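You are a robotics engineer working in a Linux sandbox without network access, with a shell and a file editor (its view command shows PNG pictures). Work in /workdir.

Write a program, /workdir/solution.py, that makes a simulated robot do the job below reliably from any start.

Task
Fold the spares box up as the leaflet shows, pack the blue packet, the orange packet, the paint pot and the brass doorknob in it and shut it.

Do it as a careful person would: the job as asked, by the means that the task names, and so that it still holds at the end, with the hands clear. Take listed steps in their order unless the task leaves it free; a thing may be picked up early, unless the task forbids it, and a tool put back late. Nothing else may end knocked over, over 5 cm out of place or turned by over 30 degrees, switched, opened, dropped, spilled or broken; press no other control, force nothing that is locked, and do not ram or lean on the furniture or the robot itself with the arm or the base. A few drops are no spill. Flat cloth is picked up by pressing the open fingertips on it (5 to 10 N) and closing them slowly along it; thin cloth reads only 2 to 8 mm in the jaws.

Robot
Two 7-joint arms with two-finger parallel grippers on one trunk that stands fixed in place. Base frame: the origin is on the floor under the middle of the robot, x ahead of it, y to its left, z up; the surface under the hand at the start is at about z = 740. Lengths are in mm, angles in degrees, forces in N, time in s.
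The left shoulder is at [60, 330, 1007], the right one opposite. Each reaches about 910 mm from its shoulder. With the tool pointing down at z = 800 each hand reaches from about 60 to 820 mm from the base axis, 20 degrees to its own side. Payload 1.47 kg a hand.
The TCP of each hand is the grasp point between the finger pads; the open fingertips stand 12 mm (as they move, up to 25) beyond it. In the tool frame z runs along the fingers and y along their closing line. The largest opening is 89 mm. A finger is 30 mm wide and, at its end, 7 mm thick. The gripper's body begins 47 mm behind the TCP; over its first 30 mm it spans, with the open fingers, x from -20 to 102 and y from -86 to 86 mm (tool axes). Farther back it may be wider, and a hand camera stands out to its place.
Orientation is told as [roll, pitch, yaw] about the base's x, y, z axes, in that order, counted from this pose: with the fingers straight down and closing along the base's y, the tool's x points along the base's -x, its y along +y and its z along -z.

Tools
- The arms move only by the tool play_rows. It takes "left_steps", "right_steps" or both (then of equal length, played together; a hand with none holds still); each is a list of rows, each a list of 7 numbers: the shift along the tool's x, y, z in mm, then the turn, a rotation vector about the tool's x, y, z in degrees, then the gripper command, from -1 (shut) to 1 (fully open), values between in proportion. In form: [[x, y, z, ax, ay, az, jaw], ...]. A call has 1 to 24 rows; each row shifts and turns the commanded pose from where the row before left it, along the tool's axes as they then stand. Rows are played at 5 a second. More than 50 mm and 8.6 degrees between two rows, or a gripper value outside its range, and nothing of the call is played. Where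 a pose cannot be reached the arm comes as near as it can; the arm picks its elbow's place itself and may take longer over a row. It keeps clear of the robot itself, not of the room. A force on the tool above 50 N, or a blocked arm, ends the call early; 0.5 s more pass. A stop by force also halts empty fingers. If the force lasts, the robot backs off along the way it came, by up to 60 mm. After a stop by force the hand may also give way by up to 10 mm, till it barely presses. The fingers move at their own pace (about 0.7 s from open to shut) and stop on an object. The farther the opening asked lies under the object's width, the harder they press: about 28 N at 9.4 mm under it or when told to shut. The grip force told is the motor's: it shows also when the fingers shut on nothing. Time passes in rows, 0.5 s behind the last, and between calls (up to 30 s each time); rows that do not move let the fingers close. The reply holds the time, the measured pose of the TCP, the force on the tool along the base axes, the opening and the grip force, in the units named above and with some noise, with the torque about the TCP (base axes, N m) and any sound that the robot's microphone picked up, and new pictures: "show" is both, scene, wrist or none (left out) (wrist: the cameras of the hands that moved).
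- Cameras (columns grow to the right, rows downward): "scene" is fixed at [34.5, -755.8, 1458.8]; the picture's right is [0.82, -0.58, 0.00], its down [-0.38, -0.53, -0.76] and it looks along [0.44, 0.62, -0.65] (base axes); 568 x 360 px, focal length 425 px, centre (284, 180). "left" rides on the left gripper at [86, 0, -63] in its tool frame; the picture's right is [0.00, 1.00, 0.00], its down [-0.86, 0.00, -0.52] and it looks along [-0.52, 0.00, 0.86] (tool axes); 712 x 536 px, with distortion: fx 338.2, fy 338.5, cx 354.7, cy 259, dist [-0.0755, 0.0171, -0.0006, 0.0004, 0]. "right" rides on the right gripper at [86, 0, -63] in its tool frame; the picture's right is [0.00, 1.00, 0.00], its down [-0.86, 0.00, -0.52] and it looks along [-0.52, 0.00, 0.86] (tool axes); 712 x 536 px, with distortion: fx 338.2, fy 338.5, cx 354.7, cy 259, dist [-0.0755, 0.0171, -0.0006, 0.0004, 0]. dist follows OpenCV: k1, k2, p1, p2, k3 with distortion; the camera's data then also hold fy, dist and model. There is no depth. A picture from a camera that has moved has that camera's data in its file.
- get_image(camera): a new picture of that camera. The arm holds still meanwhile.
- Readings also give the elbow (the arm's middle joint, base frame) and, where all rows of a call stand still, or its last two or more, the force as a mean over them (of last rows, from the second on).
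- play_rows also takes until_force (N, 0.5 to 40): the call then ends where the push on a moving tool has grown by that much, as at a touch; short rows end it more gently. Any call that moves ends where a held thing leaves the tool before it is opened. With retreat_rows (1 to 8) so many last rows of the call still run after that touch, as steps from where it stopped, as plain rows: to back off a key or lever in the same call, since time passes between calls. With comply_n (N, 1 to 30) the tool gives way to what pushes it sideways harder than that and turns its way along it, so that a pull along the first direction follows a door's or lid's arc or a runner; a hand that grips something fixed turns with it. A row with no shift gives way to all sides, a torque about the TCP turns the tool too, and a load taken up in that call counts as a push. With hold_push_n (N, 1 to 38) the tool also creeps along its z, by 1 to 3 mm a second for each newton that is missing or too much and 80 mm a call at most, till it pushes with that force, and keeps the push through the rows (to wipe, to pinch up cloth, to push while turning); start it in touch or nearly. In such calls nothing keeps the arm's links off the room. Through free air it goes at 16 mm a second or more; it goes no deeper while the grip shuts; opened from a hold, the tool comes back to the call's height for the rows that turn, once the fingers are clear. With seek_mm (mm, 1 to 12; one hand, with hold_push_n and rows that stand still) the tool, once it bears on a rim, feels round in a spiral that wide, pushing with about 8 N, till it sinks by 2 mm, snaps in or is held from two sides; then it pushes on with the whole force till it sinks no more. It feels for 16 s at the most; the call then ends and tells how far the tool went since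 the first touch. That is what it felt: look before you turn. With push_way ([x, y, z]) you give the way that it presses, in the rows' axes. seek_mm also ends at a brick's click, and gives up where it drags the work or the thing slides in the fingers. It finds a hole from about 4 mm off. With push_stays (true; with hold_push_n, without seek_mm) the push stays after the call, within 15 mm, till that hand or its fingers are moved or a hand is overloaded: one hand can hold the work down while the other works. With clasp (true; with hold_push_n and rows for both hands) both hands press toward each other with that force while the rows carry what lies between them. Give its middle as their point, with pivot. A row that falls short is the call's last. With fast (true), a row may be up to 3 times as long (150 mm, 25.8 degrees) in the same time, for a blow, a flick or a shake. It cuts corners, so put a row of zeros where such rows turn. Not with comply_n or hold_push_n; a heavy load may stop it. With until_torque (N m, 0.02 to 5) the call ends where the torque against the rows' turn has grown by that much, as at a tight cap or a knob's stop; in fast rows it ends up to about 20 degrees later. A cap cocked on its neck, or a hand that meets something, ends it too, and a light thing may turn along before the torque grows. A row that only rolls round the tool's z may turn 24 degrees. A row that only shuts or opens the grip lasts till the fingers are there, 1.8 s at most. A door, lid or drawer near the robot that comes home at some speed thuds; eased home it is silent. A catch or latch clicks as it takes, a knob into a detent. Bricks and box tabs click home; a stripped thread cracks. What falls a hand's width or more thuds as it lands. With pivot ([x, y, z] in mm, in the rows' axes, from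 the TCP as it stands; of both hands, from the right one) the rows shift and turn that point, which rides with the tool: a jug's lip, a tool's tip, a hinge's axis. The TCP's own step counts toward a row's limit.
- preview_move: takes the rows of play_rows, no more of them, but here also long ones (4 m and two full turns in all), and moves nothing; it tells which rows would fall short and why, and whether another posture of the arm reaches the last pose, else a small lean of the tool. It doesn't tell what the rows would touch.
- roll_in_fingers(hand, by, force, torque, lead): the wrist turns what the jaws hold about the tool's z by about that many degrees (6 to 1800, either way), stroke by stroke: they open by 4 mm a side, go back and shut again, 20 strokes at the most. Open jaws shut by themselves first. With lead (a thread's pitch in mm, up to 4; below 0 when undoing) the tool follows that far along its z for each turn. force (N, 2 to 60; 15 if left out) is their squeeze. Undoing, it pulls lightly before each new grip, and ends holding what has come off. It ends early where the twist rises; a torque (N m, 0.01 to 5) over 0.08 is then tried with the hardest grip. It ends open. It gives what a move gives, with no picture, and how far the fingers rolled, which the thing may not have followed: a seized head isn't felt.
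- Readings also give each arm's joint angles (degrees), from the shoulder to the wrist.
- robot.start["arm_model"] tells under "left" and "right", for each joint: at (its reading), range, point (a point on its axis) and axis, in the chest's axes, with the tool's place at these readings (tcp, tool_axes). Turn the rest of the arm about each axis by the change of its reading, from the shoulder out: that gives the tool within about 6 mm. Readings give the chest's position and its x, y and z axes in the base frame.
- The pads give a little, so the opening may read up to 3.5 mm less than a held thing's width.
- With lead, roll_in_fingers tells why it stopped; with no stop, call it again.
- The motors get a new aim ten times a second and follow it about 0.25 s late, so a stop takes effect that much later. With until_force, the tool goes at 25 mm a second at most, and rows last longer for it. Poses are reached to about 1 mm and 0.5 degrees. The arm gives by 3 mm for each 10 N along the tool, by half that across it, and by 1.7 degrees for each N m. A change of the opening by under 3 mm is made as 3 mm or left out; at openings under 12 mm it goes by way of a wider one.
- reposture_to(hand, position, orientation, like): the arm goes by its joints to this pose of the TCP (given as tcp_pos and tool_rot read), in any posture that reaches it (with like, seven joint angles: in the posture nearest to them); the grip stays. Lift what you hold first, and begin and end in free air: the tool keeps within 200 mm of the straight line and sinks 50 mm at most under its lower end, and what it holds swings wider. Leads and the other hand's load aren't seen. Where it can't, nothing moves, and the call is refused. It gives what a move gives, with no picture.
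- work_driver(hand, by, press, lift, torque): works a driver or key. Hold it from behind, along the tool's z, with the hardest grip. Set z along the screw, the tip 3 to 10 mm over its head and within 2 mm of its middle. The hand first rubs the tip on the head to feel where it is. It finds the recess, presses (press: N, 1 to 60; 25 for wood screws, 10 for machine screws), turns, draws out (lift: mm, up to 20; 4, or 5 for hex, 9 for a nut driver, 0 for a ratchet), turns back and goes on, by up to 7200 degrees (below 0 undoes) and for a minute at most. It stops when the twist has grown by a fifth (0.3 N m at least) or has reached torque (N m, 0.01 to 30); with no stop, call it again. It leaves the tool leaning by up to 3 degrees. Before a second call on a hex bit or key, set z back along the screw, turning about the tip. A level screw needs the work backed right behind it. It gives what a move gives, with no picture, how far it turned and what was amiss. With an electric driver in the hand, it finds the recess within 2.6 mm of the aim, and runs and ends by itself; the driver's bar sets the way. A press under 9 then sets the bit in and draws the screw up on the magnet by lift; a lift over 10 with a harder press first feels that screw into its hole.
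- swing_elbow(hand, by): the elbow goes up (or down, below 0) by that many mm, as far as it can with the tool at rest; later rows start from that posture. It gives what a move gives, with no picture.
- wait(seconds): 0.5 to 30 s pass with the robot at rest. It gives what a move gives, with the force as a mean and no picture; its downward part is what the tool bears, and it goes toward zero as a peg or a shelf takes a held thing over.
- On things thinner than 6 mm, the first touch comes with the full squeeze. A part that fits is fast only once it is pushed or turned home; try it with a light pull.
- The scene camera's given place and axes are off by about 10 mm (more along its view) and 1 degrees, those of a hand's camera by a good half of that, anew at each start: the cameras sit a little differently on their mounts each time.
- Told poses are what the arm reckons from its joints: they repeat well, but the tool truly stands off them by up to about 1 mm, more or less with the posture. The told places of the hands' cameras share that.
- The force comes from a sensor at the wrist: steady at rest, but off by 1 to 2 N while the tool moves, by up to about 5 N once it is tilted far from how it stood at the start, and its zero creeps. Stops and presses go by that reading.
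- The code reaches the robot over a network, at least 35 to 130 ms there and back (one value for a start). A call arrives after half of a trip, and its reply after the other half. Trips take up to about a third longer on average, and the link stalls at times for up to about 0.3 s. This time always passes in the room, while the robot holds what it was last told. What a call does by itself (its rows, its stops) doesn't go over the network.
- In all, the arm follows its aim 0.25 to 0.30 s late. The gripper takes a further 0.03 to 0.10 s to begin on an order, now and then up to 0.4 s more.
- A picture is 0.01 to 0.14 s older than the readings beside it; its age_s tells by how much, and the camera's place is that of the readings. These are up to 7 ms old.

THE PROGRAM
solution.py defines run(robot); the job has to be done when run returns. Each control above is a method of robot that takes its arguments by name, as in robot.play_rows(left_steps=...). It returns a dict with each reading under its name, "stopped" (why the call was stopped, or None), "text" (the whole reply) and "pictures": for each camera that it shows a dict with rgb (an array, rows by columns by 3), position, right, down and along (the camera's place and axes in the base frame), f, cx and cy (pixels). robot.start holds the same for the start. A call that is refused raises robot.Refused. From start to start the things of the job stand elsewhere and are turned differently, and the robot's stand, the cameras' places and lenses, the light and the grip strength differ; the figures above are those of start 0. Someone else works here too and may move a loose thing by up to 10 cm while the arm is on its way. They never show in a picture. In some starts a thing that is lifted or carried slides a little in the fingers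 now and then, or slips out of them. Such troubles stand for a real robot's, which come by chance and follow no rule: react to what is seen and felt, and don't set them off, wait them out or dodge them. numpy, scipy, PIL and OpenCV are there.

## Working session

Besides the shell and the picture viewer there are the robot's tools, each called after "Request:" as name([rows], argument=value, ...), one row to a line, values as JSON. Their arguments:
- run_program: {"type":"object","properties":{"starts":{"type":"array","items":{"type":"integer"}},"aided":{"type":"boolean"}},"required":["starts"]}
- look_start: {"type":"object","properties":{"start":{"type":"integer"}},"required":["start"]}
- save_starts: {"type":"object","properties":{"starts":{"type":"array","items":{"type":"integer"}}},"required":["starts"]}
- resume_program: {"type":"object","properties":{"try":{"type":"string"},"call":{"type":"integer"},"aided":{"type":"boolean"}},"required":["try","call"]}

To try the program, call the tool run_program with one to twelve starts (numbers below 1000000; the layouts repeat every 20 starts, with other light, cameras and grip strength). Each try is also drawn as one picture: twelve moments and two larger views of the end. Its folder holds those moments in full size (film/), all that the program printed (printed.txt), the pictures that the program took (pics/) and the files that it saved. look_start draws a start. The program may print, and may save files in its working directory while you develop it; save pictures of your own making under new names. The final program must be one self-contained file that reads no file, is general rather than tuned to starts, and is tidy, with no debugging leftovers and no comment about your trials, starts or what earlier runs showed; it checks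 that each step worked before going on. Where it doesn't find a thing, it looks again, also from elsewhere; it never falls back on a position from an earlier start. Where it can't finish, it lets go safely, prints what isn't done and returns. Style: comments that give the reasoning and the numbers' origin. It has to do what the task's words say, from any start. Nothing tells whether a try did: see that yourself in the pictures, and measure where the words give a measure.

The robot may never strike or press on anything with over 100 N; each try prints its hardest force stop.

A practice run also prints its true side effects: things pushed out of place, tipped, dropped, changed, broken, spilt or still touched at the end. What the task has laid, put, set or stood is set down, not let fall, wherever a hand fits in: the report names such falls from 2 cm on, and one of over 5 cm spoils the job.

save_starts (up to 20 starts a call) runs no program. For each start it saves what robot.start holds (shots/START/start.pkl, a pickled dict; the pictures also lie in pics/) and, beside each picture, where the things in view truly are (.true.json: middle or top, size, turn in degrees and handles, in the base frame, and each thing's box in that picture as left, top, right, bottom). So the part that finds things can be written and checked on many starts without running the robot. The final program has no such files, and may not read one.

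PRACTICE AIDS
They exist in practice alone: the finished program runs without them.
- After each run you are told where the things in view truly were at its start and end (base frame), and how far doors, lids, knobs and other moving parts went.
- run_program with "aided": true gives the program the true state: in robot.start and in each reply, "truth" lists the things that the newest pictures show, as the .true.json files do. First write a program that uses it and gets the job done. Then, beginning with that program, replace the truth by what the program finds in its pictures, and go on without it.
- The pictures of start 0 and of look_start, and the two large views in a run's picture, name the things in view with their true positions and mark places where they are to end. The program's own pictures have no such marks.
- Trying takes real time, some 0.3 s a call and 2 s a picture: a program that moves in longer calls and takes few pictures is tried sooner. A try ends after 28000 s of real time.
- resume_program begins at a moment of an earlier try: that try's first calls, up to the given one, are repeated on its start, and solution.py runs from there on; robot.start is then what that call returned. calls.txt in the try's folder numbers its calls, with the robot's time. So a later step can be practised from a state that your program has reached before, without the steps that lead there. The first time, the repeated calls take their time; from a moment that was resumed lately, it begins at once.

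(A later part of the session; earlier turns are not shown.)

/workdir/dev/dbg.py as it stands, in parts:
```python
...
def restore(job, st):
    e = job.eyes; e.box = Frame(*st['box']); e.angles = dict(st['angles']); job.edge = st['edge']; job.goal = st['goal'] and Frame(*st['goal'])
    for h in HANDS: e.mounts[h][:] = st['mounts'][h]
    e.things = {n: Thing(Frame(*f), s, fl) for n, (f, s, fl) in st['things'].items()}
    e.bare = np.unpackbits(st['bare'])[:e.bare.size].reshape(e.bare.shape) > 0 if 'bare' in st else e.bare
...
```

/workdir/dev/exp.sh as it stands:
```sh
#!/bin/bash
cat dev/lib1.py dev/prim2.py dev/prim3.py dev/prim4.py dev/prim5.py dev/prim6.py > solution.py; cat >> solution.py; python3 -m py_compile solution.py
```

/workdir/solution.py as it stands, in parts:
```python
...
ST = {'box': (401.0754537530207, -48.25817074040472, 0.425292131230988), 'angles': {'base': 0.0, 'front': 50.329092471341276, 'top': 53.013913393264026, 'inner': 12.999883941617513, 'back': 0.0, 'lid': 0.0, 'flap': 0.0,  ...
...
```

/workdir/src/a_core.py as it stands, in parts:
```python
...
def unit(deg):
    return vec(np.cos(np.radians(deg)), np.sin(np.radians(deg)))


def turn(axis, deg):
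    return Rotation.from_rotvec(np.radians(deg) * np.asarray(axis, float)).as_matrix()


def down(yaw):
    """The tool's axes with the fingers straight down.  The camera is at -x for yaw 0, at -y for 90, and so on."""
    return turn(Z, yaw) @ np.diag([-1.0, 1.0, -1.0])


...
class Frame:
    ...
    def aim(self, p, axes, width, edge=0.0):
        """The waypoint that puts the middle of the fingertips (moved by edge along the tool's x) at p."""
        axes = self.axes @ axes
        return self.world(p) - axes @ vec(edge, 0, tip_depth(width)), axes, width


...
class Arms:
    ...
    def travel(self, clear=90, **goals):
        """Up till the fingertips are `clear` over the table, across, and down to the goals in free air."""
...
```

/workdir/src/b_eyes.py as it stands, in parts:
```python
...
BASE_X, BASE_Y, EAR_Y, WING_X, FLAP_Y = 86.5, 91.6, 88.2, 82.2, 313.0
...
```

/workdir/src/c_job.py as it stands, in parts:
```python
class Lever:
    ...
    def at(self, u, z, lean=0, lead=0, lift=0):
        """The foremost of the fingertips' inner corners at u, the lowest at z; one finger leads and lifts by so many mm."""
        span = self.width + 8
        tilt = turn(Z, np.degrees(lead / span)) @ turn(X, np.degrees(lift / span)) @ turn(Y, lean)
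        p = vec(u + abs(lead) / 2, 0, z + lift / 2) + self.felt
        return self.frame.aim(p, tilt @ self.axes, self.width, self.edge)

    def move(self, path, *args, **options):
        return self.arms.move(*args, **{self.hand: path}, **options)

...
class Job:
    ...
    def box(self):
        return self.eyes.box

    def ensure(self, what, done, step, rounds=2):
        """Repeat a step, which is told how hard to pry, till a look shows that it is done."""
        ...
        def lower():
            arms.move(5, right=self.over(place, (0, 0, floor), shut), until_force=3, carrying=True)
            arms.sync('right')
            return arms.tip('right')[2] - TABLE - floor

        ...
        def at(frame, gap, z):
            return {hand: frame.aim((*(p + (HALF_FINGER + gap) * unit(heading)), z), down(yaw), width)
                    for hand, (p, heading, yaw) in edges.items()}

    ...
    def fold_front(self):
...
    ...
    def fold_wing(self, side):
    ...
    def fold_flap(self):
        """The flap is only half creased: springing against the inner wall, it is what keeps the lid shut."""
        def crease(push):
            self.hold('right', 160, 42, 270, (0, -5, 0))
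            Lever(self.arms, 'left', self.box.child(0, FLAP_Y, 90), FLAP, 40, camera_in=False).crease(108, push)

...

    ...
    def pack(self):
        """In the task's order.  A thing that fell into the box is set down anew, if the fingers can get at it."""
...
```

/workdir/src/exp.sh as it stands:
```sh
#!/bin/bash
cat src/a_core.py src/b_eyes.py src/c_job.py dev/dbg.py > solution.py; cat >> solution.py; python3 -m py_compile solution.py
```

```bash
cd /workdir && sed -n 330,800p src/c_job.py
```

```text
                return Frame(*spot[:2], 180)
        raise GiveUp(f'there is no free place for the {name}')

    def make_room(self):
        def hindering():
            return [name for name, thing in self.eyes.things.items() if self.in_the_way(thing.frame.origin)]

        def clear():
            self.look_round()
            self.edge = self.eyes.table_edge()
            self.goal = self.workplace()
            return not hindering()

        def put_aside(_):
            for name in sorted(hindering(), key=lambda n: self.eyes.things[n].frame.origin[1]):
                self.pick_and_place(name, None)

        self.ensure('making room for the blank', clear, put_aside)

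    def shove(self, frames, width, slack, **edges):
        """Take the blank through these frames with the fingers' narrow faces, since their backs ride up on card.

        For each hand: a point on an edge, the heading of that edge's outward normal, and the tool's yaw."""
        def at(frame, gap, z):
            return {hand: frame.aim((*(p + (HALF_FINGER + gap) * unit(heading)), z), down(yaw), width)
                    for hand, (p, heading, yaw) in edges.items()}

        self.arms.travel(60, **at(frames[0], 9, 10))
        self.arms.move(4, **at(frames[0], 9, 0.7))
        path = [at(frame, slack, 0.7) for frame in frames[:1] + frames + frames[-1:] * 2] + [at(frames[-1], 8, 0.7)]
        self.arms.move(**{hand: [p[hand] for p in path] for hand in HANDS})
        self.arms.move(**at(frames[-1], 8, 60))
        self.eyes.box = frames[-1]

    def slide_blank(self):
        """A pressing finger grips card no better than the table does, so the blank is pushed by its edges."""
        def off_lengthwise():
            return abs(self.box.yaw) > 4 or not -25 < self.box.origin[1] - self.goal.origin[1] < 6

        def in_place():
            self.view('left', 0, 230, 240, 270)
            self.view('right', 0, -150, 200, 270)
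            return not off_lengthwise() and abs(self.box.origin[0] - self.goal.origin[0]) < 6 and abs(self.box.yaw) < 2

        def slide(_):
            if off_lengthwise():
                self.shove(self.stages(), 80, 2, left=((0, FLAP_Y + FLAP), 90, 270), right=((0, -195.5), 270, 270))
                return
            x, y, _ = self.box.origin
            side = 1 if x > self.goal.origin[0] else -1
            frames = [Frame(*q) for q in np.linspace((x, y, self.box.yaw), (self.goal.origin[0], y, 0), 8)]
            heading = 90 - 74 * side
            self.shove(frames, 0, 0, left=((72 * side, 334), heading, heading), right=((83 * side, -172), 90 - 90 * side, 180))

        self.ensure('sliding the blank into place', in_place, slide)

    # ---- folding ----

    def hold(self, hand, y, lean, yaw, against=(0, 0, 0), push=35, z=CARD, width=40):
        """Hold the box down on its middle line; the wrist leans by `lean` toward the front, out of the way."""
        goal = self.box.aim((0, y, z + HALF_FINGER * abs(unit(lean)[1])), turn(X, lean) @ down(yaw), width)
        self.arms.hold(hand, goal, push, self.box.axes @ against)

    def fold_side(self, side):
        panel, yaw = ('side', side), 90 - 90 * side

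        def crease(push):
            self.hold('right', -40, 30, 90, (-5 * side, 0, 0))
            Lever(self.arms, 'left', self.box.child(BASE_X * side, 20, yaw), WALL, 50).crease(162, push)

        self.ensure('folding a side up', lambda: self.angle(panel, 'left', 100 * side, 60, 140, yaw) > 78, crease)

    def fold_ear(self, side, end):
        """Sweep the ear round with one finger, then squeeze it back against its side between both."""
        hand = 'left' if end > 0 else 'right'

        def at(out, along, width, z=17):
            p = side * (BASE_X + out + width / 2), end * (EAR_Y + along + HALF_FINGER), z
            return self.box.aim(p, down(270), width)

        def behind(angle, radius, width):
            along, inward = radius * unit(angle) + HALF * unit(angle - 90)
            return at(np.interp(angle, [70, 100], [FINGER_THICK + 2, 0]) - inward, along, width)

        def crease(_):
            self.hold(*(('right', -40, 30, 90) if end > 0 else ('left', 55, -30, 270)))
            # Bending the side over has splayed the ear outward by up to 40 degrees.
            self.arms.travel(75, **{hand: at(56, 22, 0, 60)})
            sweep = [behind(a, 36, w) for a, w in zip(range(0, 121, 20), (0, 0, 18, 35, 52, 52, 52))]
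            self.arms.move(24, **{hand: [at(56, 22, 0), at(30, 26, 0)] + sweep})
            top = 157
            self.arms.move(rows=3, **{hand: behind(top, 42, 42 * unit(top)[1] - HALF * unit(top)[0] + HALF)})
            self.arms.pause(hand, 3.4)
            self.arms.move(**{hand: [behind(120, 36, 52)] * 2})
            self.arms.move(**{hand: [behind(90, 36, 52), at(-36, 24, 52), at(-36, 24, 52, 85)]})

        self.ensure('turning an ear in',
                    lambda: self.angle(('ear', side, end), hand, 45 * side, end * 95 - 15, 150, 270) > 76, crease)

    def raise_front(self, push):
        """Stand the front wall up against the ears and push its upper part over them, to crease the wall's top."""
        self.hold('left', 55, -30, 270)
        lever = Lever(self.arms, 'right', self.box.child(0, -BASE_Y, -90), FRONT, 30)
        lever.raise_to(84, push)
        lever.felt[0] = 0
        over = [(0, RIM) + 43 * unit(90 + a) + HALF * unit(a) for a in (10, 25, 45, 65, 85)] + [(-58, 46), (-58, 35)]
        lever.move([lever.at(*p) for p in over], rows=4)
        self.arms.pause('right', 3)
        lever.move([lever.at(-55, 55), lever.at(-30, 95), lever.at(10, 120)], 20)

    def roll_front(self):
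        """Astride the front wall, draw the inner wall down and against the ears till its tabs are in the slots."""
        self.hold('left', 0, -30, 270)
        box, arms = self.box, self.arms

        def at(y, z, width):
            """The inner finger's pad at y from the front wall's crease."""
            return box.aim((0, y - BASE_Y - width / 2, z), down(180), width)

        arms.travel(125, right=at(-36, 125, 44))
        arms.move(15, right=[at(y, z, 44) for y, z in ((-50, 110), (-45, 80), (0, 78), (20, 70), (33, 54))])
        arms.move(rows=2, right=[at(y, z, y + 3) for y, z in ((38, 39), (38, 28), (35, 19), (30, 13), (27, 10))])
        # The tabs scrape over the base on their way; a rising finger lifts them instead of jamming them.
        arms.move(rows=5, right=[at(y, z, y + 2) for y, z in ((23, 14), (19, 18), (15, 21), (11, 24), (7, 26))])
        arms.move(rows=6, right=at(3.4, 27, 0))
        arms.move(rows=5, right=at(3.4, 14, 0), until_force=30)
        arms.move(rows=3, right=at(23.4, 22, 40))
        arms.move(right=at(23.4, 75, 40))
        arms.move(rows=4, right=at(3.4, 60, 0))
        arms.move(3, right=at(3.4, 40, 0), until_force=25)
        arms.move(right=at(3.4, 75, 0))

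    def fold_front(self):
        """With its tabs out of the slots the wall springs back to about 52 degrees."""
        def latched():
            self.arms.travel(left=self.box.aim((0, 300, 150), down(270), 80))
            return self.angle('front', 'right', 0, -70, 200, 180) > 76

        self.ensure('rolling the front wall in', latched,
                    lambda push: self.raise_front(push) if self.eyes.angles['top'] < 30 else self.roll_front(), 3)
        self.eyes.angles.update(LATCHED | dict.fromkeys(SIDES, 90))

    def fold_wing(self, side):
        panel, yaw = ('wing', side), 90 - 90 * side

        def crease(push):
            self.hold('right', 160, 42, 270, (-5 * side, 0, 0))
            Lever(self.arms, 'left', self.box.child(WING_X * side, self.WING_AT, yaw), WING, 40).crease(163, push)

        self.ensure('folding a wing up', lambda: self.angle(panel, 'left', 0, 262, 160, 270) > 86, crease)

    def fold_flap(self):
        """The flap is only half creased: springing against the inner wall, it is what keeps the lid shut."""
        def crease(push):
            self.hold('right', 160, 42, 270, (0, -5, 0))
            Lever(self.arms, 'left', self.box.child(0, FLAP_Y, 90), FLAP, 40, camera_in=False).crease(108, push)

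        self.ensure('folding the flap up', lambda: self.angle('flap', 'left', 0, 262, 160, 270) > 48, crease)

    # ---- packing ----

    def is_packed(self, name):
        """In the box, clear of where the wings and the flap come in, and under the lid."""
        x, y, z = self.box.local(self.eyes.things[name].rim()).T
        return abs(x).max() < 76 and y.min() > -68 and y.max() < 86 and z.max() < RIM - HALF

    def place_in_box(self, name):
        """The thing's own place; if another thing has fallen there, the nearest one with room."""
        length, width, _ = self.eyes.things[name].size
        obstacles = self.eyes.obstacles(name)

        def merit(p):
            frame = self.box.child(*p, 270)
            x, y, _ = abs(frame.local(obstacles)).T
            room = min(self.room(frame, width + 14, obstacles) + 4, np.maximum(x - length / 2, y - width / 2).min())
            return min(room, 3) - np.linalg.norm(np.subtract(p, self.PLACES[name])) / 100

        return self.box.child(*max(((x, y) for x in range(-35, 36, 5) for y in range(-45, 61, 5)
                                    if -63 < y - length / 2 and y + length / 2 < 80), key=merit), 270)

    def pack(self):
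        """In the task's order.  A thing that fell into the box is set down anew, if the fingers can get at it."""
        def packed():
            picture = self.view('right', 0, -10, 220, 270)
            seen = self.eyes.note_things(picture)
            to_do[:] = [name for name in THINGS if name not in seen or not self.is_packed(name)
                        or (name in self.dropped and self.best_grip(name)[0] > 0)]
            self.doing = 'packing the ' + ', '.join(to_do)
            return not to_do

        to_do = []
        self.park_left()
        self.ensure('packing', packed, lambda _: self.pick_and_place(to_do[0], self.place_in_box(to_do[0])), 7)

    # ---- shutting ----

    def raise_lid(self, push):
        """Bring the lid over the box till its flap hangs just above the front wall."""
        arms = self.arms
        arms.travel(left=self.box.aim((0, 340, 260), down(90), 40))
        self.hold('right', -BASE_Y - 3.4, 10, 90, push=28, z=RIM + HALF, width=60)
        reach = FLAP_Y - BASE_Y + HALF
        lever = Lever(arms, 'left', self.box.child(0, BASE_Y, 90), reach, 40)

        def under(angle, lean, overlap, press):
            edge = (0, HALF) + reach * unit(angle) + HALF * unit(angle - 90)
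            return lever.at(*(edge - overlap * unit(max(90 - lean, angle)) - press * unit(-lean)), lean)

        def on_lid(angle, radius, lean):
            corner = min(0, 2 * HALF_FINGER * unit(-lean) @ unit(angle))
            return lever.at(*((0, RIM) + radius * unit(90 + angle) + (HALF - corner) * unit(angle)), lean)

        lever.pry(push)
        # Leaning far, the fingers carry the lid on their faces; pressed along itself it would buckle at its crease.
        lever.move([under(*q) for q in ((3, 8, 7, 5), (5, 24, 7.5, 4.5), (8, 42, 10, 3), (15, 50, 18, 0),
                                        (30, 50, 25, 0), (45, 48, 25, 0), (60, 40, 25, 0), (75, 28, 25, 0))])
        lever.felt[0] = 0
        lever.move([on_lid(0, 140, 25), on_lid(22, 140, 30)], 20)
        arms.travel(62, right=self.box.aim((0, -200, 62), down(90), 60))
        arms.travel(right=self.box.aim((0, -200, 130), down(180), 60))
        lever.move([on_lid(*q) for q in ((40, 125, 40), (55, 100, 50), (68, 75, 50), (73, 70, 50))], 10)
        over = dict(back=90, lid=70)
        if self.eyes.likeliest(self.eyes.snap('right').mismatch, [over, FLAT_LID]) != [over]:
            raise Trouble('the lid has not come up')
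        return lever

    def shut_lid(self, push):
        """One finger turns the flap in behind the front wall while the other presses the lid down."""
        arms, lever = self.arms, self.raise_lid(push)

        def astride(y, z, lean, width):
            """The lower finger's pad at (y, z); the upper one is to rest on the lid."""
            return self.box.aim((0, *((y, z) + width / 2 * unit(lean))), turn(X, lean) @ down(180), width)

        arms.move(20, right=[astride(-150, 105, 25, 51), astride(-108, 95, 25, 51), astride(-104, 79, 25, 51)])
        lever.move([lever.at(-20, 110, 50), lever.at(25, 80, 50), lever.at(16, 38, 50)], 20)
        lever.move(lever.at(1, 38, 50), 4)
        arms.move(rows=5, right=[astride(-92, 74, 25, 51), astride(-79, 70, 25, 51), astride(-79, 59, 25, 52),
                                 astride(-79, 59, 25, 40), astride(-79, 59, 25, 29)])
        upper = (-79, 59) + 29 * unit(25)
        arms.move(rows=3, right=[astride(*(upper - w * unit(8)), 8, w) for w in (29, 60)])
        arms.move(4, right=astride(*((upper[0], RIM + 0.5) - 60 * unit(8)), 8, 60), until_force=12)
        arms.pause('right', 4)
        arms.move(15, right=arms.shifted('right', 70 * Z))
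        lever.move(lever.at(60, 60, 50))

    def is_shut(self):
        self.arms.travel(200, right=self.box.aim((0, -280, 200), down(180), 60))
        self.arms.travel(260, left=self.box.aim((60, 60, 260), down(180), 80))
        self.view('left', 60, 60, 260, 180, 'lid')
        return self.eyes.angles['back'] + self.eyes.angles['lid'] > 175

    def work(self):
        self.arms.reposture()
        self.calibrate()
        self.make_room()
        self.slide_blank()
        for side in (1, -1):
            self.fold_side(side)
        for end in (1, -1):
            for side in (-1, 1):
                self.fold_ear(side, end)
        self.fold_front()
        for side in (1, -1):
            self.fold_wing(side)
        self.fold_flap()
        self.pack()
        self.ensure('shutting the lid', self.is_shut, self.shut_lid)
```

```bash
cd /workdir && cat src/b_eyes.py
```

```text
# The blank as it lies flat, measured in pictures of it.  Its creases lie half way up the card.
CARD, HALF = 3.0, 1.5
BASE_X, BASE_Y, EAR_Y, WING_X, FLAP_Y = 86.5, 91.6, 88.2, 82.2, 313.0
WALL, WING, FLAP, FRONT = 48.1, 40.8, 40.5, 100.4
RIM = WALL + HALF
# The flat blank's centre of friction lies so far toward the lid.
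MIDDLE = 75.0
# Length, width and height, in the order in which the task lists the things.
THINGS = {'blue packet': (58, 40, 22), 'orange packet': (70, 42, 24), 'paint pot': (37, 37, 36),
          'brass doorknob': (34, 34, 30)}
# A grid over all of the table that the arms can reach.
CELL = 4
GRID = np.stack(np.meshgrid(np.arange(-100, 1000, CELL), np.arange(-800, 900, CELL), TABLE, indexing='ij'), -1)[:, :, 0]


class Panel:
    """A convex piece of card that hangs on its parent by a crease, `crease` from the origin toward `outward`."""

    def __init__(self, parent, outward, crease, outline):
        self.parent, self.axis = parent, np.cross((*outward, 0), Z)
        self.pivot = vec(*np.multiply(outward, crease), HALF)
        points, tangents = [], []
        for a, b in zip(vec(*outline), np.roll(outline, -1, 0)):
            length = np.linalg.norm(b - a)
            for part in np.linspace(0, 1, int(length / 5) + 1, endpoint=False):
                points.append(a + part * (b - a))
                tangents.append((b - a) / length * (part > 0))
        # The outline on the under side, then on the upper side.  Corners have no tangent.
        self.points = np.vstack([np.c_[points, np.full(len(points), z)] for z in (0, CARD)])
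        self.tangents = np.tile(np.c_[tangents, np.zeros(len(points))], (2, 1))


def make_panels():
    def whole(*half):
        return [*half, *[(-x, y) for x, y in half[::-1]]]

    panels = {
        'base': Panel(None, (0, 0), 0, whole((86.5, -91.6), (86.5, 91.6))),
        'front': Panel('base', (0, -1), BASE_Y, whole((88, -139.7), (88, -91.6))),
        'top': Panel('front', (0, -1), BASE_Y + WALL, whole((84.5, -146.5), (84.5, -139.7))),
        'inner': Panel('top', (0, -1), 146.5, whole((81.5, -192), (84, -146.5))),
        'back': Panel('base', (0, 1), BASE_Y, whole((87, 91.6), (87, 139.7))),
        'lid': Panel('back', (0, 1), BASE_Y + WALL, whole((83, 139.7), (83, 313))),
        'flap': Panel('lid', (0, 1), FLAP_Y, whole((78, 313), (66, 353.5)))}
    wing = [(82.2, 146), (94, 149.5), (101, 154.5), (109, 165), (117, 178), (123, 191), (123, 291), (82.2, 306.5)]
    for side in (1, -1):
        def flip(*outline):
            return [(side * x, y) for x, y in outline]
        panels['tab', side] = Panel('inner', (0, -1), 192, flip((32, -192), (32, -195.5), (64, -195.5), (64, -192)))
        panels['wing', side] = Panel('lid', (side, 0), WING_X, flip(*wing))
        panels['side', side] = Panel('base', (side, 0), BASE_X,
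                                     flip((86.5, -88.2), (134.7, -88.2), (134.7, 88.2), (86.5, 88.2)))
        for end, tip in ((-1, 147.5), (1, 144)):
            ear = flip((89.5, 88.2), (133, 88.2), (133, tip - 20), (124, tip), (89.5, tip))
            panels['ear', side, end] = Panel(('side', side), (0, end), EAR_Y, [(x, end * y) for x, y in ear])
    return panels


PANELS = make_panels()
FLAT_FRONT, LATCHED = dict(front=0, top=0, inner=0), dict(front=89.5, top=89.5, inner=90)
FLAT_LID, SHUT = dict(back=0, lid=0), dict(back=88, lid=92, flap=87)
SIDES = ('side', 1), ('side', -1)


def lay_out(box, angles):
    """For each panel the turn and shift that take its flat outline to where it stands."""
    placed = {None: (box.axes, box.origin)}
    for name, panel in PANELS.items():
        axes, origin = placed[panel.parent]
        if angles[name]:
            bend = turn(panel.axis, angles[name])
            axes, origin = axes @ bend, origin + axes @ (panel.pivot - bend @ panel.pivot)
        placed[name] = axes, origin
    del placed[None]
    return placed


class Picture:
    """A hand camera's picture, rid of distortion and colour cast."""

    # From this row down the hand's own fingers are in view.
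    FINGERS = 305

    def __init__(self, data, mount):
        self.told, self.mount = (vec(*data['position']), np.c_[data['right'], data['down'], data['along']]), mount
        self.focus, self.centre = vec(data['f'], data['fy']), vec(data['cx'], data['cy'])
        lens = vec((data['f'], 0, data['cx']), (0, data['fy'], data['cy']), (0, 0, 1))
        rgb = cv2.undistort(np.ascontiguousarray(data['rgb']), lens, vec(*data['dist'])).astype(np.float32)
        # Ratios of colours don't change with the shade.  The offset keeps the grain of dark parts small.
        rgb = cv2.GaussianBlur(rgb, (0, 0), 0.7) + 8
        red, green, blue = np.log(rgb).transpose(2, 0, 1)
        grey = (abs(red - blue) < 0.2) & (abs(2 * green - red - blue) < 0.15) & (rgb[..., 1] > 115)
        self.white = np.median(rgb[grey], axis=0) if grey.mean() > 0.02 else np.full(3, 200, np.float32)
        self.rgb = rgb * (self.white.mean() / self.white)
        # Card looks paler the brighter it is.  Scaled by that, its tan is about 0 on the table, 1 on flat card and
        # 1.6 on standing card, which gets its light from other card.
        pale = np.interp(self.rgb[..., 1], (20, 60, 130, 200, 250), (0.68, 0.53, 0.44, 0.30, 0.22))
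        self.tan = np.float32(np.log(self.rgb[..., 0] / self.rgb[..., 2]) / pale)
        self.small = cv2.resize(np.clip(self.tan, 0, 1.8), None, fx=0.5, fy=0.5, interpolation=cv2.INTER_AREA)
        self.size = rgb.shape[:2]

    def camera(self):
        position, axes = self.told
        return position + axes @ self.mount[:3], axes @ turn(self.mount[3:], 1)

    def project(self, points):
        position, axes = self.camera()
        p = (points - position) @ axes
        return p[..., :2] / np.maximum(p[..., 2:], 10) * self.focus + self.centre

    def cast(self, pixel, height):
        """Where the ray through a pixel is so high over the table."""
        position, axes = self.camera()
        ray = axes @ vec(*(pixel - self.centre) / self.focus, 1)
        return position + ray * (TABLE + height - position[2]) / min(ray[2], -1e-3)

    def sees(self, pixels, margin=3):
        u, v = np.moveaxis(pixels, -1, 0)
        return (u > margin) & (u < self.size[1] - margin) & (v > margin) & (v < self.FINGERS - margin)

    @staticmethod
    def sample(image, pixels):
        return cv2.remap(image, pixels.astype(np.float32), None, cv2.INTER_LINEAR, borderMode=cv2.BORDER_REPLICATE)

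    def paint(self, image, points, value, scale=1.0):
        pixels = self.project(points)
        pixels = pixels[(abs(pixels - self.centre) < 900).all(1)]
        if len(pixels) > 2:
            hull = cv2.convexHull(np.round(((pixels + 0.5) * scale - 0.5) * 16).astype(np.int32))
            cv2.fillConvexPoly(image, hull, value, shift=4)

    def draw(self, placed, scale=1.0):
        """The tan that the box should show, farther panels first."""
        image = np.zeros([round(n * scale) for n in self.size], np.float32)
        slabs = [(PANELS[name].points @ axes.T + origin, axes) for name, (axes, origin) in placed.items()]
        for points, axes in sorted(slabs, key=lambda slab: slab[0][:, 2].mean()):
            self.paint(image, points, 1.6 - 0.6 * axes[2, 2] ** 2, scale)
        return image

    def outline(self, placed, reach):
        """Points of the model's silhouette, as indices into its points, with their outward normals in the picture,
        the nearest step from card to not card along them, and how many were looked for."""
        points = np.vstack([PANELS[name].points @ axes.T + origin for name, (axes, origin) in placed.items()])
        tangents = np.vstack([PANELS[name].tangents @ axes.T for name, (axes, _) in placed.items()])
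        other = np.vstack([np.roll(PANELS[name].points, len(PANELS[name].points) // 2, 0) @ axes.T + origin
                           for name, (axes, origin) in placed.items()])
        at = self.project(points)
        along = self.project(points + tangents) - at
        index = np.flatnonzero(self.sees(at, 6) & (np.linalg.norm(along, axis=1) > 0.2))
        if not len(index):
            return index, at[:0], at[:0], 0
        at, along, other = at[index], along[index], self.project(other[index])
        normal = along[:, ::-1] * (1, -1) / np.linalg.norm(along, axis=1, keepdims=True)
        drawn = self.sample(self.draw(placed), at[:, None] + normal[:, None] * vec(-6, -4, -2, 2, 4, 6)[:, None]) > 0.5
        sign = (drawn[:, 2] & ~drawn[:, 3:].any(1)) * 1 - (drawn[:, 3] & ~drawn[:, :3].any(1))
        normal *= sign[:, None]
        keep = (sign != 0) & (((other - at) * normal).sum(1) <= 0)
        if not keep.any():
            return index[keep], at[keep], at[keep], 0
        index, at, normal = index[keep], at[keep], normal[keep]

        offsets = np.arange(-reach - 3, reach + 3.1, 0.5)
        across = self.sample(self.tan, at[:, None] + normal[:, None] * offsets[:, None])
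        means = np.lib.stride_tricks.sliding_window_view(across, 6, axis=1).mean(2)
        inside, outside, offsets = means[:, :-7], means[:, 7:], offsets[6:-6]
        step = (inside - outside) * (inside > 0.6) * (outside < 0.6)
        best = (np.minimum(step, 0.7) + 0.3 * step - 0.2 * abs(offsets) / reach).argmax(1)
        near = abs(offsets - offsets[best, None]) <= 1.5
        weight = near * np.maximum(step - 0.8 * (step * near).max(1, keepdims=True), 0)
        found = step[np.arange(len(best)), best] > 0.45
        shift = (weight * offsets).sum(1)[found] / weight.sum(1)[found]
        return index[found], normal[found], at[found] + normal[found] * shift[:, None], len(index)

    def mismatch(self, placed):
        """How unlike the model's silhouette the card in the picture is."""
        error = np.clip((self.small - 0.4) / 0.4, 0, 1) - np.minimum(self.draw(placed, 0.5), 1)
        return float(np.sum(error[:self.FINGERS // 2] ** 2))

    def shading_mismatch(self, placed):
        """The same for card that is seen against other card.  Only local contrast counts, so soft shadows don't."""
        error = (self.small - self.draw(placed, 0.5))[:self.FINGERS // 2]
        return float(np.sum((cv2.GaussianBlur(error, (0, 0), 1) - cv2.blur(error, (17, 17))) ** 2))

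    def colour(self, name):
        """Where the picture has this thing's colour; the bounds lie half way to card, table and blue cloth."""
        red, green, blue = cv2.GaussianBlur(self.rgb, (0, 0), 0.8).transpose(2, 0, 1)
        warm, yellow = np.log(red / green), np.log(green / blue)
        if name == 'orange packet':
            return (red - green - 0.35 * (green - blue) > 40) | (warm > 0.7)
        if name == 'blue packet':
            return (warm < -0.18) & (yellow < -0.15)
        if name == 'paint pot':
            return (warm < -0.025) & (yellow > 0) & (yellow - warm > 0.085) & (green > 60)
        return yellow - 0.9 * warm > 0.36

    def blobs(self, name):
        """The convex outlines of the patches of this thing's colour."""
        mask = cv2.morphologyEx(self.colour(name).astype(np.uint8), cv2.MORPH_OPEN, np.ones((3, 3)))
        # Print and highlights cut a patch in pieces, so pieces that lie near each other count as one.
        groups = cv2.connectedComponents(cv2.dilate(mask, np.ones((13, 13))))[1]
        groups *= mask
        hulls = [cv2.convexHull(np.float32(np.argwhere(groups == k)[:, ::-1]))
                 for k in np.flatnonzero(np.bincount(groups.ravel()) > 40)[1:]]
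        return [hull for hull in hulls if cv2.contourArea(hull) > 80]

    def held(self, name, middle):
        """The row where the held thing begins, or NaN.  The rest of it is too much in the hand's shadow to go by."""
        aim = tuple(map(float, self.project(middle)))
        near = [hull for hull in self.blobs(name) if cv2.pointPolygonTest(hull, aim, True) > -40]
        return min((hull[:, 0, 1].min() for hull in near), default=np.nan)


class Thing:
    """One of the four things, lying one way up on the table or (floor 3) in the box."""

    def __init__(self, frame, size, floor, fit=1.0):
        self.frame, self.size, self.floor, self.fit = frame, size, floor, fit

    def rim(self):
        """Points round its top."""
        length, width, height = self.size
        ring = vec(*[unit(a) for a in range(0, 360, 9)])
        if length != width:
            ring /= abs(ring).max(1, keepdims=True)
        return self.frame.world(np.c_[ring * (length / 2, width / 2), np.full(len(ring), self.floor + height)])


def shapes(name):
    """The ways in which a thing can lie: its size, the points that span its coloured part, and the yaws to try."""
    def rings(*levels):
        return vec(*[(*radius * unit(a), z) for radius, z in levels for a in range(0, 360, 20)])

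    length, width, height = size = THINGS[name]
    if name == 'brass doorknob':
        return [(size, rings((10, 0), (17, 20), (13, 27), (5, 30)), [0])]
    if name == 'paint pot':
        lid = rings((18.5, 30), (18.5, 36))
        return [(size, lid, [0]), ((36, 37, 37), (lid - 18 * Z) @ turn(Y, 90).T + 18.5 * Z, range(0, 360, 10))]
    cube = vec(*[(x, y, z) for x in (-0.5, 0.5) for y in (-0.5, 0.5) for z in (0, 1)])
    return [(s, cube * s, range(0, 180, 3)) for s in (size, (length, height, width), (width, height, length))]


def middle_of(hull):
    m = cv2.moments(hull)
    return vec(m['m10'], m['m01']) / max(m['m00'], 1e-6)


def match_thing(picture, name, blob, floor):
    """The thing whose outline covers the blob best, with the overlap (intersection over union) as its fit."""
    best, middle = None, middle_of(blob)
    for k, (size, points, yaws) in enumerate(shapes(name)):
        height = floor + points[:, 2].mean()
        aim = picture.cast(middle, height)
        for yaw in yaws:
            frame = Frame(*aim[:2], yaw)
            for again in (True, True, False):
                hull = cv2.convexHull(picture.project(frame.world(points) + floor * Z).astype(np.float32))
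                if again:
                    frame = Frame(*(frame.origin + aim - picture.cast(middle_of(hull), height))[:2], yaw)
            both = cv2.intersectConvexConvex(hull, blob)[0]
            # Unless it fits clearly better tipped over, a thing is taken to lie the usual way up.
            fit = both / (cv2.contourArea(hull) + cv2.contourArea(blob) - both) - 0.04 * (k > 0)
            if best is None or fit > best.fit:
                best = Thing(frame, size, floor, fit)
    return best


class Eyes:
    """Keeps a model of the table, the box and the things in step with the hand cameras' pictures."""

    def __init__(self, robot):
        self.robot = robot
        # Each camera's shift and turn on its mount, in its own axes.
        self.mounts = {hand: np.zeros(6) for hand in HANDS}
        self.box, self.angles, self.things = None, dict.fromkeys(PANELS, 0.0), {}
        self.bare = np.zeros(GRID.shape[:2], bool)

    def snap(self, hand):
        return Picture(self.robot.get_image(camera=hand)['pictures'][hand], self.mounts[hand])

    # ---- the table ----

    def read_table(self, picture):
        """The bare table is grey, and even in the arm's shadow half as bright as elsewhere."""
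        pixels = picture.project(GRID)
        rgb = picture.sample(picture.rgb, pixels)
        self.bare |= picture.sees(pixels) & (np.ptp(np.log(rgb), axis=2) < 0.13) & (rgb[..., 1] > picture.white[1] / 2)

    def table_edge(self):
        """The x of the near edge, which runs along y: there the share of bare cells steps up."""
        steps = np.convolve(self.bare.sum(1), [1] * 4 + [-1] * 4, 'same')
        return GRID[steps.argmax(), 0, 0] - CELL / 2

    def is_bare(self, p, radius):
        return self.bare[np.linalg.norm(GRID[..., :2] - p, axis=2) < radius].mean() > 0.97

    # ---- the box ----

    def placed(self):
        return lay_out(self.box, self.angles)

    def search_box(self, pictures):
        """Slide the model's plan over a plan of the table made from the pictures, at all likely headings."""
        votes = np.zeros(GRID.shape[:2], np.float32)
        for picture in pictures:
            pixels = picture.project(GRID)
            votes += picture.sees(pixels) * np.clip((picture.sample(picture.tan, pixels) - 0.55) / 0.25, -1, 1)
        votes, best = np.clip(votes, -1, 1), (0, None)
        for yaw in range(-60, 61, 2):
            plan = np.zeros((200, 200), np.uint8)
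            for name, (axes, origin) in lay_out(Frame(0, 0, yaw), self.angles).items():
                points = (PANELS[name].points @ axes.T + origin)[:, 1::-1] / CELL + 100
                cv2.fillConvexPoly(plan, cv2.convexHull(np.round(points).astype(np.int32)), 1)
            pattern = np.float32(2.0 * plan - cv2.dilate(plan, np.ones((11, 11))))
            _, score, _, (j, i) = cv2.minMaxLoc(cv2.matchTemplate(votes, pattern / abs(pattern).sum(), cv2.TM_CCORR))
            if score > best[0]:
                best = score, Frame(*GRID[i + 100, j + 100, :2], yaw)
        # A perfect match of the card and of a 20 mm margin round it scores 1.
        self.score = best[0]
        if best[0] > 0.55:
            self.box = best[1]
        return best[0] > 0.55

    def fit_box(self, pictures, reaches, free=(), calibrate=False):
        """Lay the model's silhouette on the card's edges.  True if half of it then lies within 2 pixels.

        The unknowns are the box's pose, the free panels' angles and, to calibrate, the cameras' mounts."""
        mounts = list(self.mounts.values()) if calibrate else []
        x, y, _ = self.box.local(pictures[0].cast(pictures[0].centre, 0))
        # What a view doesn't show stays as it was known: a change by so much weighs as one pixel's misfit.
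        spread = np.r_[vec(1, 1, 0.5) * (30 if calibrate else 1), [3] * len(free), [5, 5, 12, 0.6, 0.6, 0.6] * len(mounts)]

        def misfits(q):
            self.box = Frame(*q[:3]).child(-x, -y, 0)
            self.angles.update(zip(free, q[3:]))
            for mount, values in zip(mounts, q[3 + len(free):].reshape(-1, 6)):
                mount[:] = values
            points = np.vstack([PANELS[name].points @ axes.T + origin for name, (axes, origin) in self.placed().items()])
            return [((picture.project(points[index]) - at) * normal).sum(1)
                    for picture, (index, normal, at, _) in zip(pictures, found)]

        def cost(q):
            """Edges that are far from the model belong to something else, and count less (Cauchy's loss)."""
            misfit = np.concatenate(misfits(q)) * 4 / reach
            return np.r_[np.sign(misfit) * np.sqrt(np.log1p(misfit ** 2)) * reach / 4, (q - known) / spread]

        q = np.r_[self.box.world((x, y, 0))[:2], self.box.yaw, [self.angles[name] for name in free], np.ravel(mounts)]
        for reach in reaches:
            known = q * (np.arange(len(q)) < 3 + len(free))
            found = [picture.outline(self.placed(), reach) for picture in pictures]
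            q = least_squares(cost, q, x_scale=spread, max_nfev=12).x
            left_over = misfits(q)
        self.quality = [(int(np.sum(abs(m) < 2)), f[3]) for m, f in zip(left_over, found)]
        return all(np.sum(abs(m) < 2) > max(12, sought / 2) for m, (*_, sought) in zip(left_over, found))

    def likeliest(self, mismatch, candidates, count=1):
        """The sets of angles that make the model look most like a picture."""
        return sorted(candidates, key=lambda c: mismatch(lay_out(self.box, {**self.angles, **c})))[:count]

    def guesses(self, picture, panel):
        """How far a panel may be bent.  A side's ears splay as it goes over; the front has three creases."""
        def scan(name, low, high, fixed):
            return self.likeliest(picture.mismatch, [{**fixed, name: a} for a in range(low, high + 1, 3)])[0]

        if panel == 'front':
            bends = [dict(front=a, top=b, inner=c) for a in (15, 30, 42, 52, 62, 72, 80) for b in (0, 20, 40, 55, 70, 85)
                     for c in (0, 7, 30, 50, 70) if c <= b <= 2 * a]
            return self.likeliest(picture.mismatch, bends, 3) + [FLAT_FRONT, LATCHED]
        if panel == 'lid':
            bends = [dict(back=a, lid=b) for a in range(0, 91, 6) for b in range(0, 85, 6) if b < 2 * a + 20]
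            return self.likeliest(picture.mismatch, bends, 3) + [FLAT_LID, SHUT]
        if panel[0] == 'side':
            ears = [('ear', panel[1], end) for end in (1, -1)]
            guess, = self.likeliest(picture.mismatch, [{panel: a, **dict.fromkeys(ears, ear * (a > 60))}
                                                       for a in (0, *range(24, 106, 3)) for ear in (0, -15, -30)])
            return [scan(ears[1], -72, 12, scan(ears[0], -72, 12, guess)), dict.fromkeys([panel, *ears], 0)]
        if panel[0] == 'ear':
            return self.likeliest(picture.shading_mismatch, [{panel: a} for a in range(-72, 121, 3)])
        return [scan(panel, 24, 114, {}), {panel: 0}]

    def settle(self, picture, guesses):
        """Fit the model from each of these sets of angles.  The best outcome is like the picture and moves little."""
        box, angles, outcomes = self.box, self.angles, []
        # Till the front wall holds them, standing sides lean a little this way and that.
        loose = [name for name in SIDES if angles[name] and angles['front'] < 76]
        for guess in guesses:
            self.box, self.angles = box, {**angles, **guess}
            fits = self.fit_box([picture], (14, 7, 4), [name for name in PANELS if guess.get(name) or name in loose])
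            fits = fits and all(abs(self.angles[name] - angle) < 20 for name, angle in guess.items())
            moved = np.sum((self.box.origin - box.origin) ** 2)
            outcomes.append((not fits, picture.mismatch(self.placed()) + 5 * moved, self.box, self.angles))
        failed, _, self.box, self.angles = min(outcomes, key=lambda outcome: outcome[:2])
        if failed:
            self.box, self.angles = box, angles
        return not failed

    def watch(self, picture, panel=None):
        """Renew the box's place, and the panel's angle.  Each is found better once the other is known."""
        return any([self.settle(picture, self.guesses(picture, panel) if panel else [{}]) for _ in range(2)])

    # ---- the things ----

    def sight(self, picture, name):
        """The best match for a thing on the table or in the box, or None."""
        matches = []
        for blob in picture.blobs(name):
            p = picture.cast(middle_of(blob), 20)
            x, y, _ = self.box.local(p)
            if picture.sees(blob, 2).all() and 150 < p[0] < 800 and abs(p[1]) < 720:
                matches.append(match_thing(picture, name, blob, CARD * (abs(x) < BASE_X and -BASE_Y < y < FLAP_Y)))
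        return max((thing for thing in matches if thing.fit > 0.5), key=lambda thing: thing.fit, default=None)

    def note_things(self, picture):
        """Take over the places of the things that the picture shows well, and tell which they are."""
        seen = {name: thing for name in THINGS if (thing := self.sight(picture, name)) and thing.fit > 0.7}
        self.things.update(seen)
        return seen

    def obstacles(self, name):
        """Points on the tops of the other things and on all card that stands."""
        card = np.vstack([PANELS[n].points @ axes.T + origin for n, (axes, origin) in self.placed().items()])
        return np.vstack([card[card[:, 2] > TABLE + 10]] + [t.rim() for n, t in self.things.items() if n != name])
```

```bash
cd /workdir && ls runs | tail -5; ls runs/054*; cat runs/054*/printed.txt | cut -c1-1500 | head -30; cat dev/calls.py; head -c 3000 runs/054*/calls.txt | tail -c 600; sed -n '190,225p' runs/054*/calls.txt | cut -c1-260
```

```text
050_start8
051_start0
052_start0
053_start0
054_start0
calls.txt
film
film.png
pics
printed.txt
solution.py
v00.pkl
v01.pkl
v02.pkl
v03.pkl
v04.pkl
v05.pkl
v06.pkl
v07.pkl
v08.pkl
v09.pkl
0 [1,2] f50/52 t83/57 i8/45; rolling the front wall in: stopped in row 6 (right hand): the force on the tool passed its limit at 59 N (the readings are from after the stop); the c
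1 f46/47 t56/57 i42/45; rolling the front wall in: stopped in row 6 (right hand): the force on the tool passed its limit at 62 N (the readings are from after the stop); the c
2 f42/42 t60/57 i39/45; AGAIN rolling the front wall in; rolling the front wall in: stopped in row 6 (right hand): the force on the tool passed its limit at 57 N (the readings are from after the stop); the c
3 f39/41 t62/57 i36/45; AGAIN rolling the front wall in; rolling the front wall in: stopped in row 6 (right hand): the force on the tool passed its limit at 61 N (the readings are from after the stop); the c
4 [2,1] f39/41 t63/57 i35/45; AGAIN rolling the front wall in; rolling the front wall in: stopped in row 6 (right hand): the force on the tool passed its limit at 59 N (the readings are from after the stop); the c
5 f40/41 t61/57 i37/45; AGAIN rolling the front wall in; rolling the front wall in: stopped in row 6 (right hand): the force on the tool passed its limit at 59 N (the readings are from after the stop); the c
6 f40/41 t62/57 i37/45; AGAIN rolling the front wall in; rolling the front wall in: stopped in row 6 (right hand): the force on the tool passed its limit at 60 N (the readings are from after the stop); the c
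7 f40/41 t63/57 i36/45; AGAIN rolling the front wall in; rolling the front wall in: stopped in row 6 (right hand): the force on the tool passed its limit at 60 N (the readings are from after the stop); the c
8 f40/41 t62/57 i37/45; AGAIN rolling the front wall in; rolling the front wall in: stopped in row 6 (right hand): the force on the tool passed its limit at 57 N (the readings are from after the stop); the c
9 f39/41 t62/57 i37/45; 
FAILED rolling the front wall in GiveUp('it does not come right') ['fold_front:1121', 'ensure:1300', 'ensure:771'] [405.  253.4 904.8] [ 409.8 -117.9  956.1]
import sys; sys.path.insert(0,'/workdir/dev'); import ds
r=sys.argv[1]; c=[l.split()[0] for l in open(f'/workdir/runs/{r}/calls.txt') if 'get_image' in l]
print('; '.join(f"{n}:{d['hand'][0]} {d['tag']}" for n,d in zip(c,ds.run(r))))
_rows
118 219.6 s get_image
119 223.6 s play_rows
120 223.7 s get_image
121 225.2 s play_rows
122 226.9 s play_rows
123 229.8 s play_rows
124 231.1 s play_rows
125 235.2 s play_rows
126 236.2 s play_rows
127 237.7 s play_rows
128 239.1 s play_rows
129 239.2 s get_image
130 241.6 s play_rows
131 241.7 s get_image
132 243.2 s play_rows
133 244.9 s play_rows
134 248.6 s play_rows
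135 249.8 s play_rows
136 253.9 s play_rows
137 255.0 s play_rows
138 256.5 s play_rows
139 257.7 s play_rows
140 257.9 s get_image
141 259.0 s play_rows
142 259.9 s play_rows
143 265.4 s play_rows
144 266.6 s play_rows
190 358.5 s play_rows
191 361.7 s play_rows
192 361.9 s get_image
193 364.6 s play_rows
194 366.4 s play_rows
195 367.7 s play_rows
196 369.2 s play_rows
197 372.5 s play_rows
198 375.1 s play_rows
199 380.7 s play_rows
200 381.9 s play_rows
201 383.0 s play_rows
202 383.9 s play_rows
203 384.8 s play_rows
204 387.3 s play_rows
205 388.7 s play_rows
206 388.9 s get_image
207 392.5 s play_rows
208 394.4 s play_rows
209 395.6 s play_rows
210 397.1 s play_rows
211 400.4 s play_rows
212 402.0 s play_rows
213 405.5 s play_rows
214 409.1 s play_rows
215 411.2 s play_rows
216 412.5 s play_rows
217 412.6 s get_image
218 416.3 s play_rows
219 418.2 s play_rows
220 419.4 s play_rows
221 420.9 s play_rows
222 424.2 s play_rows
223 425.9 s play_rows
224 429.4 s play_rows
225 432.9 s play_rows
```

```bash
cd /workdir && cat dev/state.py; tail -30 solution.py | cut -c1-300
```

```text
# prints the state after view i of a run as a literal, and the call to resume at
import sys,re; sys.path.insert(0,'/workdir/dev'); import pickle, numpy as np
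r,i=sys.argv[1],int(sys.argv[2])
st=pickle.load(open(f'/workdir/runs/{r}/v{i+1:02d}.pkl','rb'))['state']; st.pop('bare')
np.set_printoptions(legacy='1.25'); st['mounts']={h:m.round(3).tolist() for h,m in st['mounts'].items()}
print('ST =',repr(st))
calls=[l.split()[0] for l in open(f'/workdir/runs/{r}/calls.txt') if 'get_image' in l]
print('resume at call',calls[i],file=sys.stderr)
Picture.held = held
take0 = Job.take
def take1(self, *a): D.h = []; return take0(self, *a)
Job.take = take1
move0 = Arms.move
def move(self, *a, **k):
    try: return move0(self, *a, **k)
    finally:
        if 'click' in self.reply['text']: print('click' * self.reply['text'].count('click'), end=' ')
Arms.move = move
def body(job): job.work()
def run(robot):
    job = D.job = Job(robot); take(robot.start)
    try: body(job); print('DONE')
    except Exception as e:
        print('\nFAILED', job.doing, repr(e)[:200], [f'{f.name}:{f.lineno}' for f in traceback.extract_tb(e.__traceback__)][2:], job.arms.pose('left')[0], job.arms.pose('right')[0])
ST = {'box': (401.0754537530207, -48.25817074040472, 0.425292131230988), 'angles': {'base': 0.0, 'front': 50.329092471341276, 'top': 53.013913393264026, 'inner': 12.999883941617513, 'back': 0.0, 'lid': 0.0, 'flap': 0.0, ('tab', 1): 0.0, ('wing', 1): 0.0, ('side', 1): 89.50663303792815, ('ear', 1, -1
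def body(job):
    restore(job, ST); self = job
    self.hold('left', 0, -30, 270)
    box, arms = self.box, self.arms
    def at(y, z, width): return box.aim((0, y - BASE_Y - width / 2, z), down(180), width)
    arms.travel(125, right=at(-36, 125, 44))
    arms.move(15, right=[at(y, z, 44) for y, z in ((-50, 110), (-45, 80), (0, 78), (20, 70), (33, 54))])
    arms.move(rows=2, right=[at(y, z, y + 3) for y, z in ((38, 39), (38, 28), (35, 19), (30, 13), (27, 10))])
    arms.move(rows=5, right=[at(y, z, y + 2) for y, z in ((23, 14), (19, 18), (15, 21), (11, 24))])
    arms.move(rows=3, right=at(40, 22, 70)); arms.move(right=at(40, 90, 70))
    self.fold_front()
    for side in (1, -1): self.fold_wing(side)
    self.fold_flap(); self.pack(); self.ensure('shutting the lid', self.is_shut, self.shut_lid)
```

```bash
cd /workdir && python3 - <<'EOF'
p='src/c_job.py'; s=open(p).read()
old=s[s.index("        def at(y, z, width):\n            \"\"\"The inner finger's pad"):s.index("        arms.move(rows=2, right=[at(y, z, y + 3)")]
new='''        def at(y, z, width, lean=0):
            """The inner finger's pad at y from the front wall's crease; leaning brings the outer finger lower."""
            return box.aim((0, *((y - BASE_Y, z) - width / 2 * unit(lean))), turn(X, lean) @ down(180), width)

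        arms.travel(125, right=at(-36, 125, 44))
        # The inner finger pushes the inner wall over from behind, then the outer one stands the front wall up.
        arms.move(15, right=[at(-50, 110, 44), at(-45, 80, 44), at(0, 78, 44), at(20, 70, 80, 30), at(30, 60, 52, 30),
                             at(36, 50, 42, 22)])
'''
s=s.replace(old,new); open(p,'w').write(s)
EOF
(python3 dev/state.py 054_start0 0; cat <<'EOF'
def body(job):
    restore(job, ST); self = job
    self.fold_front()
    for side in (1, -1): self.fold_wing(side)
    self.fold_flap(); self.pack(); self.ensure('shutting the lid', self.is_shut, self.shut_lid)
EOF
) | src/exp.sh
```

```text
resume at call 4
```

Request:
resume_program(try="054_start0", call=206, aided=true)

```text
start 0: the program ran to its end; ended at 1131 s after 357 calls; force stops 0; side effects: none; picture: runs/055_start0/film.png
truly, at the start (base frame, mm): spares box middle [424.0, -71.0, 741.0], turned 11.0 degrees; blue packet middle [622.0, -232.0, 751.0], turned 94.0 degrees; spares box inside top [424.0, -70.0, 743.0], turned 11.0 degrees; orange packet middle [368.0, -450.0, 752.0], turned 44.0 degrees; paint pot middle [613.0, -321.0, 758.0], turned -11.0 degrees; brass doorknob middle [423.0, -282.0, 755.0], turned -98.0 degrees; spares box right back ear middle [510.0, 63.0, 741.0], turned to 0.0 degrees (shut 90.0, open 0.0); spares box right side middle [532.0, -49.0, 741.0], turned to 0.0 degrees (shut 90.0, open 0.0); spares box back wall middle [401.0, 42.0, 741.0], turned to -0.0 degrees (shut 90.0, open 0.0); spares box right lid wing middle [478.0, 174.0, 741.0], turned to 0.0 degrees (shut 90.0, open 0.0); spares box leaflet middle [735.0, 200.0, 873.0], turned -88.0 degrees; spares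 box lid middle [379.0, 151.0, 741.0], turned to 0.0 degrees (shut 90.0, open 0.0); spares box right front ear middle [555.0, -165.0, 741.0], turned to -0.0 degrees (shut 90.0, open 0.0); spares box front wall middle [447.0, -185.0, 741.0], turned to -0.0 degrees (shut 90.0, open 0.0); spares box left back ear middle [293.0, 20.0, 741.0], turned to 0.0 degrees (shut 90.0, open 0.0); spares box left side middle [315.0, -93.0, 741.0], turned to 0.0 degrees (shut 90.0, open 0.0)
truly, at the end (base frame, mm): spares box middle [403.0, -51.0, 741.0], turned 0.0 degrees; blue packet middle [369.0, -18.0, 754.0], turned 90.0 degrees; spares box inside top [403.0, -50.0, 743.0], turned 0.0 degrees; orange packet middle [439.0, -15.0, 755.0], turned 90.0 degrees; paint pot middle [440.0, -87.0, 761.0], turned 79.0 degrees; brass doorknob middle [369.0, -85.0, 758.0], turned -9.0 degrees; spares box right back ear middle [463.0, 37.0, 765.0], turned to 89.9 degrees (shut 90.0, open 0.0); spares box wall top middle [403.0, -140.0, 790.0], turned to 90.3 degrees (shut 90.0, open 0.0); spares box right side middle [490.0, -51.0, 766.0], turned to 90.4 degrees (shut 90.0, open 0.0); spares box front wall middle [403.0, -143.0, 766.0], turned to 89.4 degrees (shut 90.0, open 0.0); spares box inner wall middle [403.0, -136.0, 766.0], turned to 88.9 degrees (shut 90.0, open 0.0); spares box left back ear middle [344.0, 38.0, 765.0], turned to 88.8 degrees (shut 90.0, open 0.0); spares box back wall middle [403.0, 64.0, 742.0], turned to 0.2 degrees (shut 90.0, open 0.0); spares box left side middle [317.0, -51.0, 766.0], turned to 91.2 degrees (shut 90.0, open 0.0); spares box right lid wing middle [483.0, 178.0, 760.0], turned to 98.4 degrees (shut 90.0, open 0.0); spares box lid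 middle [404.0, 175.0, 742.0], turned to -0.2 degrees (shut 90.0, open 0.0)
truly, parts that move: spares box right back ear turns from 90 (shut) to 0 (open) degrees: 0 at the start, 0 to 90 on the way, 89.9 at the end; spares box right side turns from 90 (shut) to 0 (open) degrees: 0 at the start, 0 to 90.5 on the way, 90.4 at the end; spares box back wall turns from 90 (shut) to 0 (open) degrees: -0 at the start, -0.1 to 0.3 on the way, 0.2 at the end; spares box right lid wing turns from 90 (shut) to 0 (open) degrees: 0 at the start, 0 to 169.1 on the way, 98.4 at the end; spares box lid turns from 90 (shut) to 0 (open) degrees: 0 at the start, -0.4 to 0.1 on the way, -0.2 at the end; spares box right front ear turns from 90 (shut) to 0 (open) degrees: -0 at the start, -0 to 90.1 on the way, 89.6 at the end; spares box front wall turns from 90 (shut) to 0 (open) degrees: -0 at the start, -0 to 90.6 on the way, 89.4 at the end; spares box left back ear turns from 90 (shut) to 0 (open) degrees: 0 at the start, 0 to 88.8 on the way, 88.8 at the end
0 f52/52 t67/57 i30/45; clickclick 1 [1,3] f87/89 t87/90 i90/89; 3 [-2,0] w99/98; 5 w100/98; 7 f64/66; blu -1.0; packing: stopped in row 11 (right hand): the held thing left the tool; the commanded pose is now the measured one
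ora 0.0; pai 2.0; AGAIN packing; bra 0.0; AGAIN shutting the lid; AGAIN shutting the lid; AGAIN shutting the lid; AGAIN shutting the lid; AGAIN shutting the lid; 
FAILED shutting the lid GiveUp('it does not come right') ['ensure:1302', 'ensure:771'] [ 462.2    8.7 1015.8] [ 404.2 -330.8  960.8]
```

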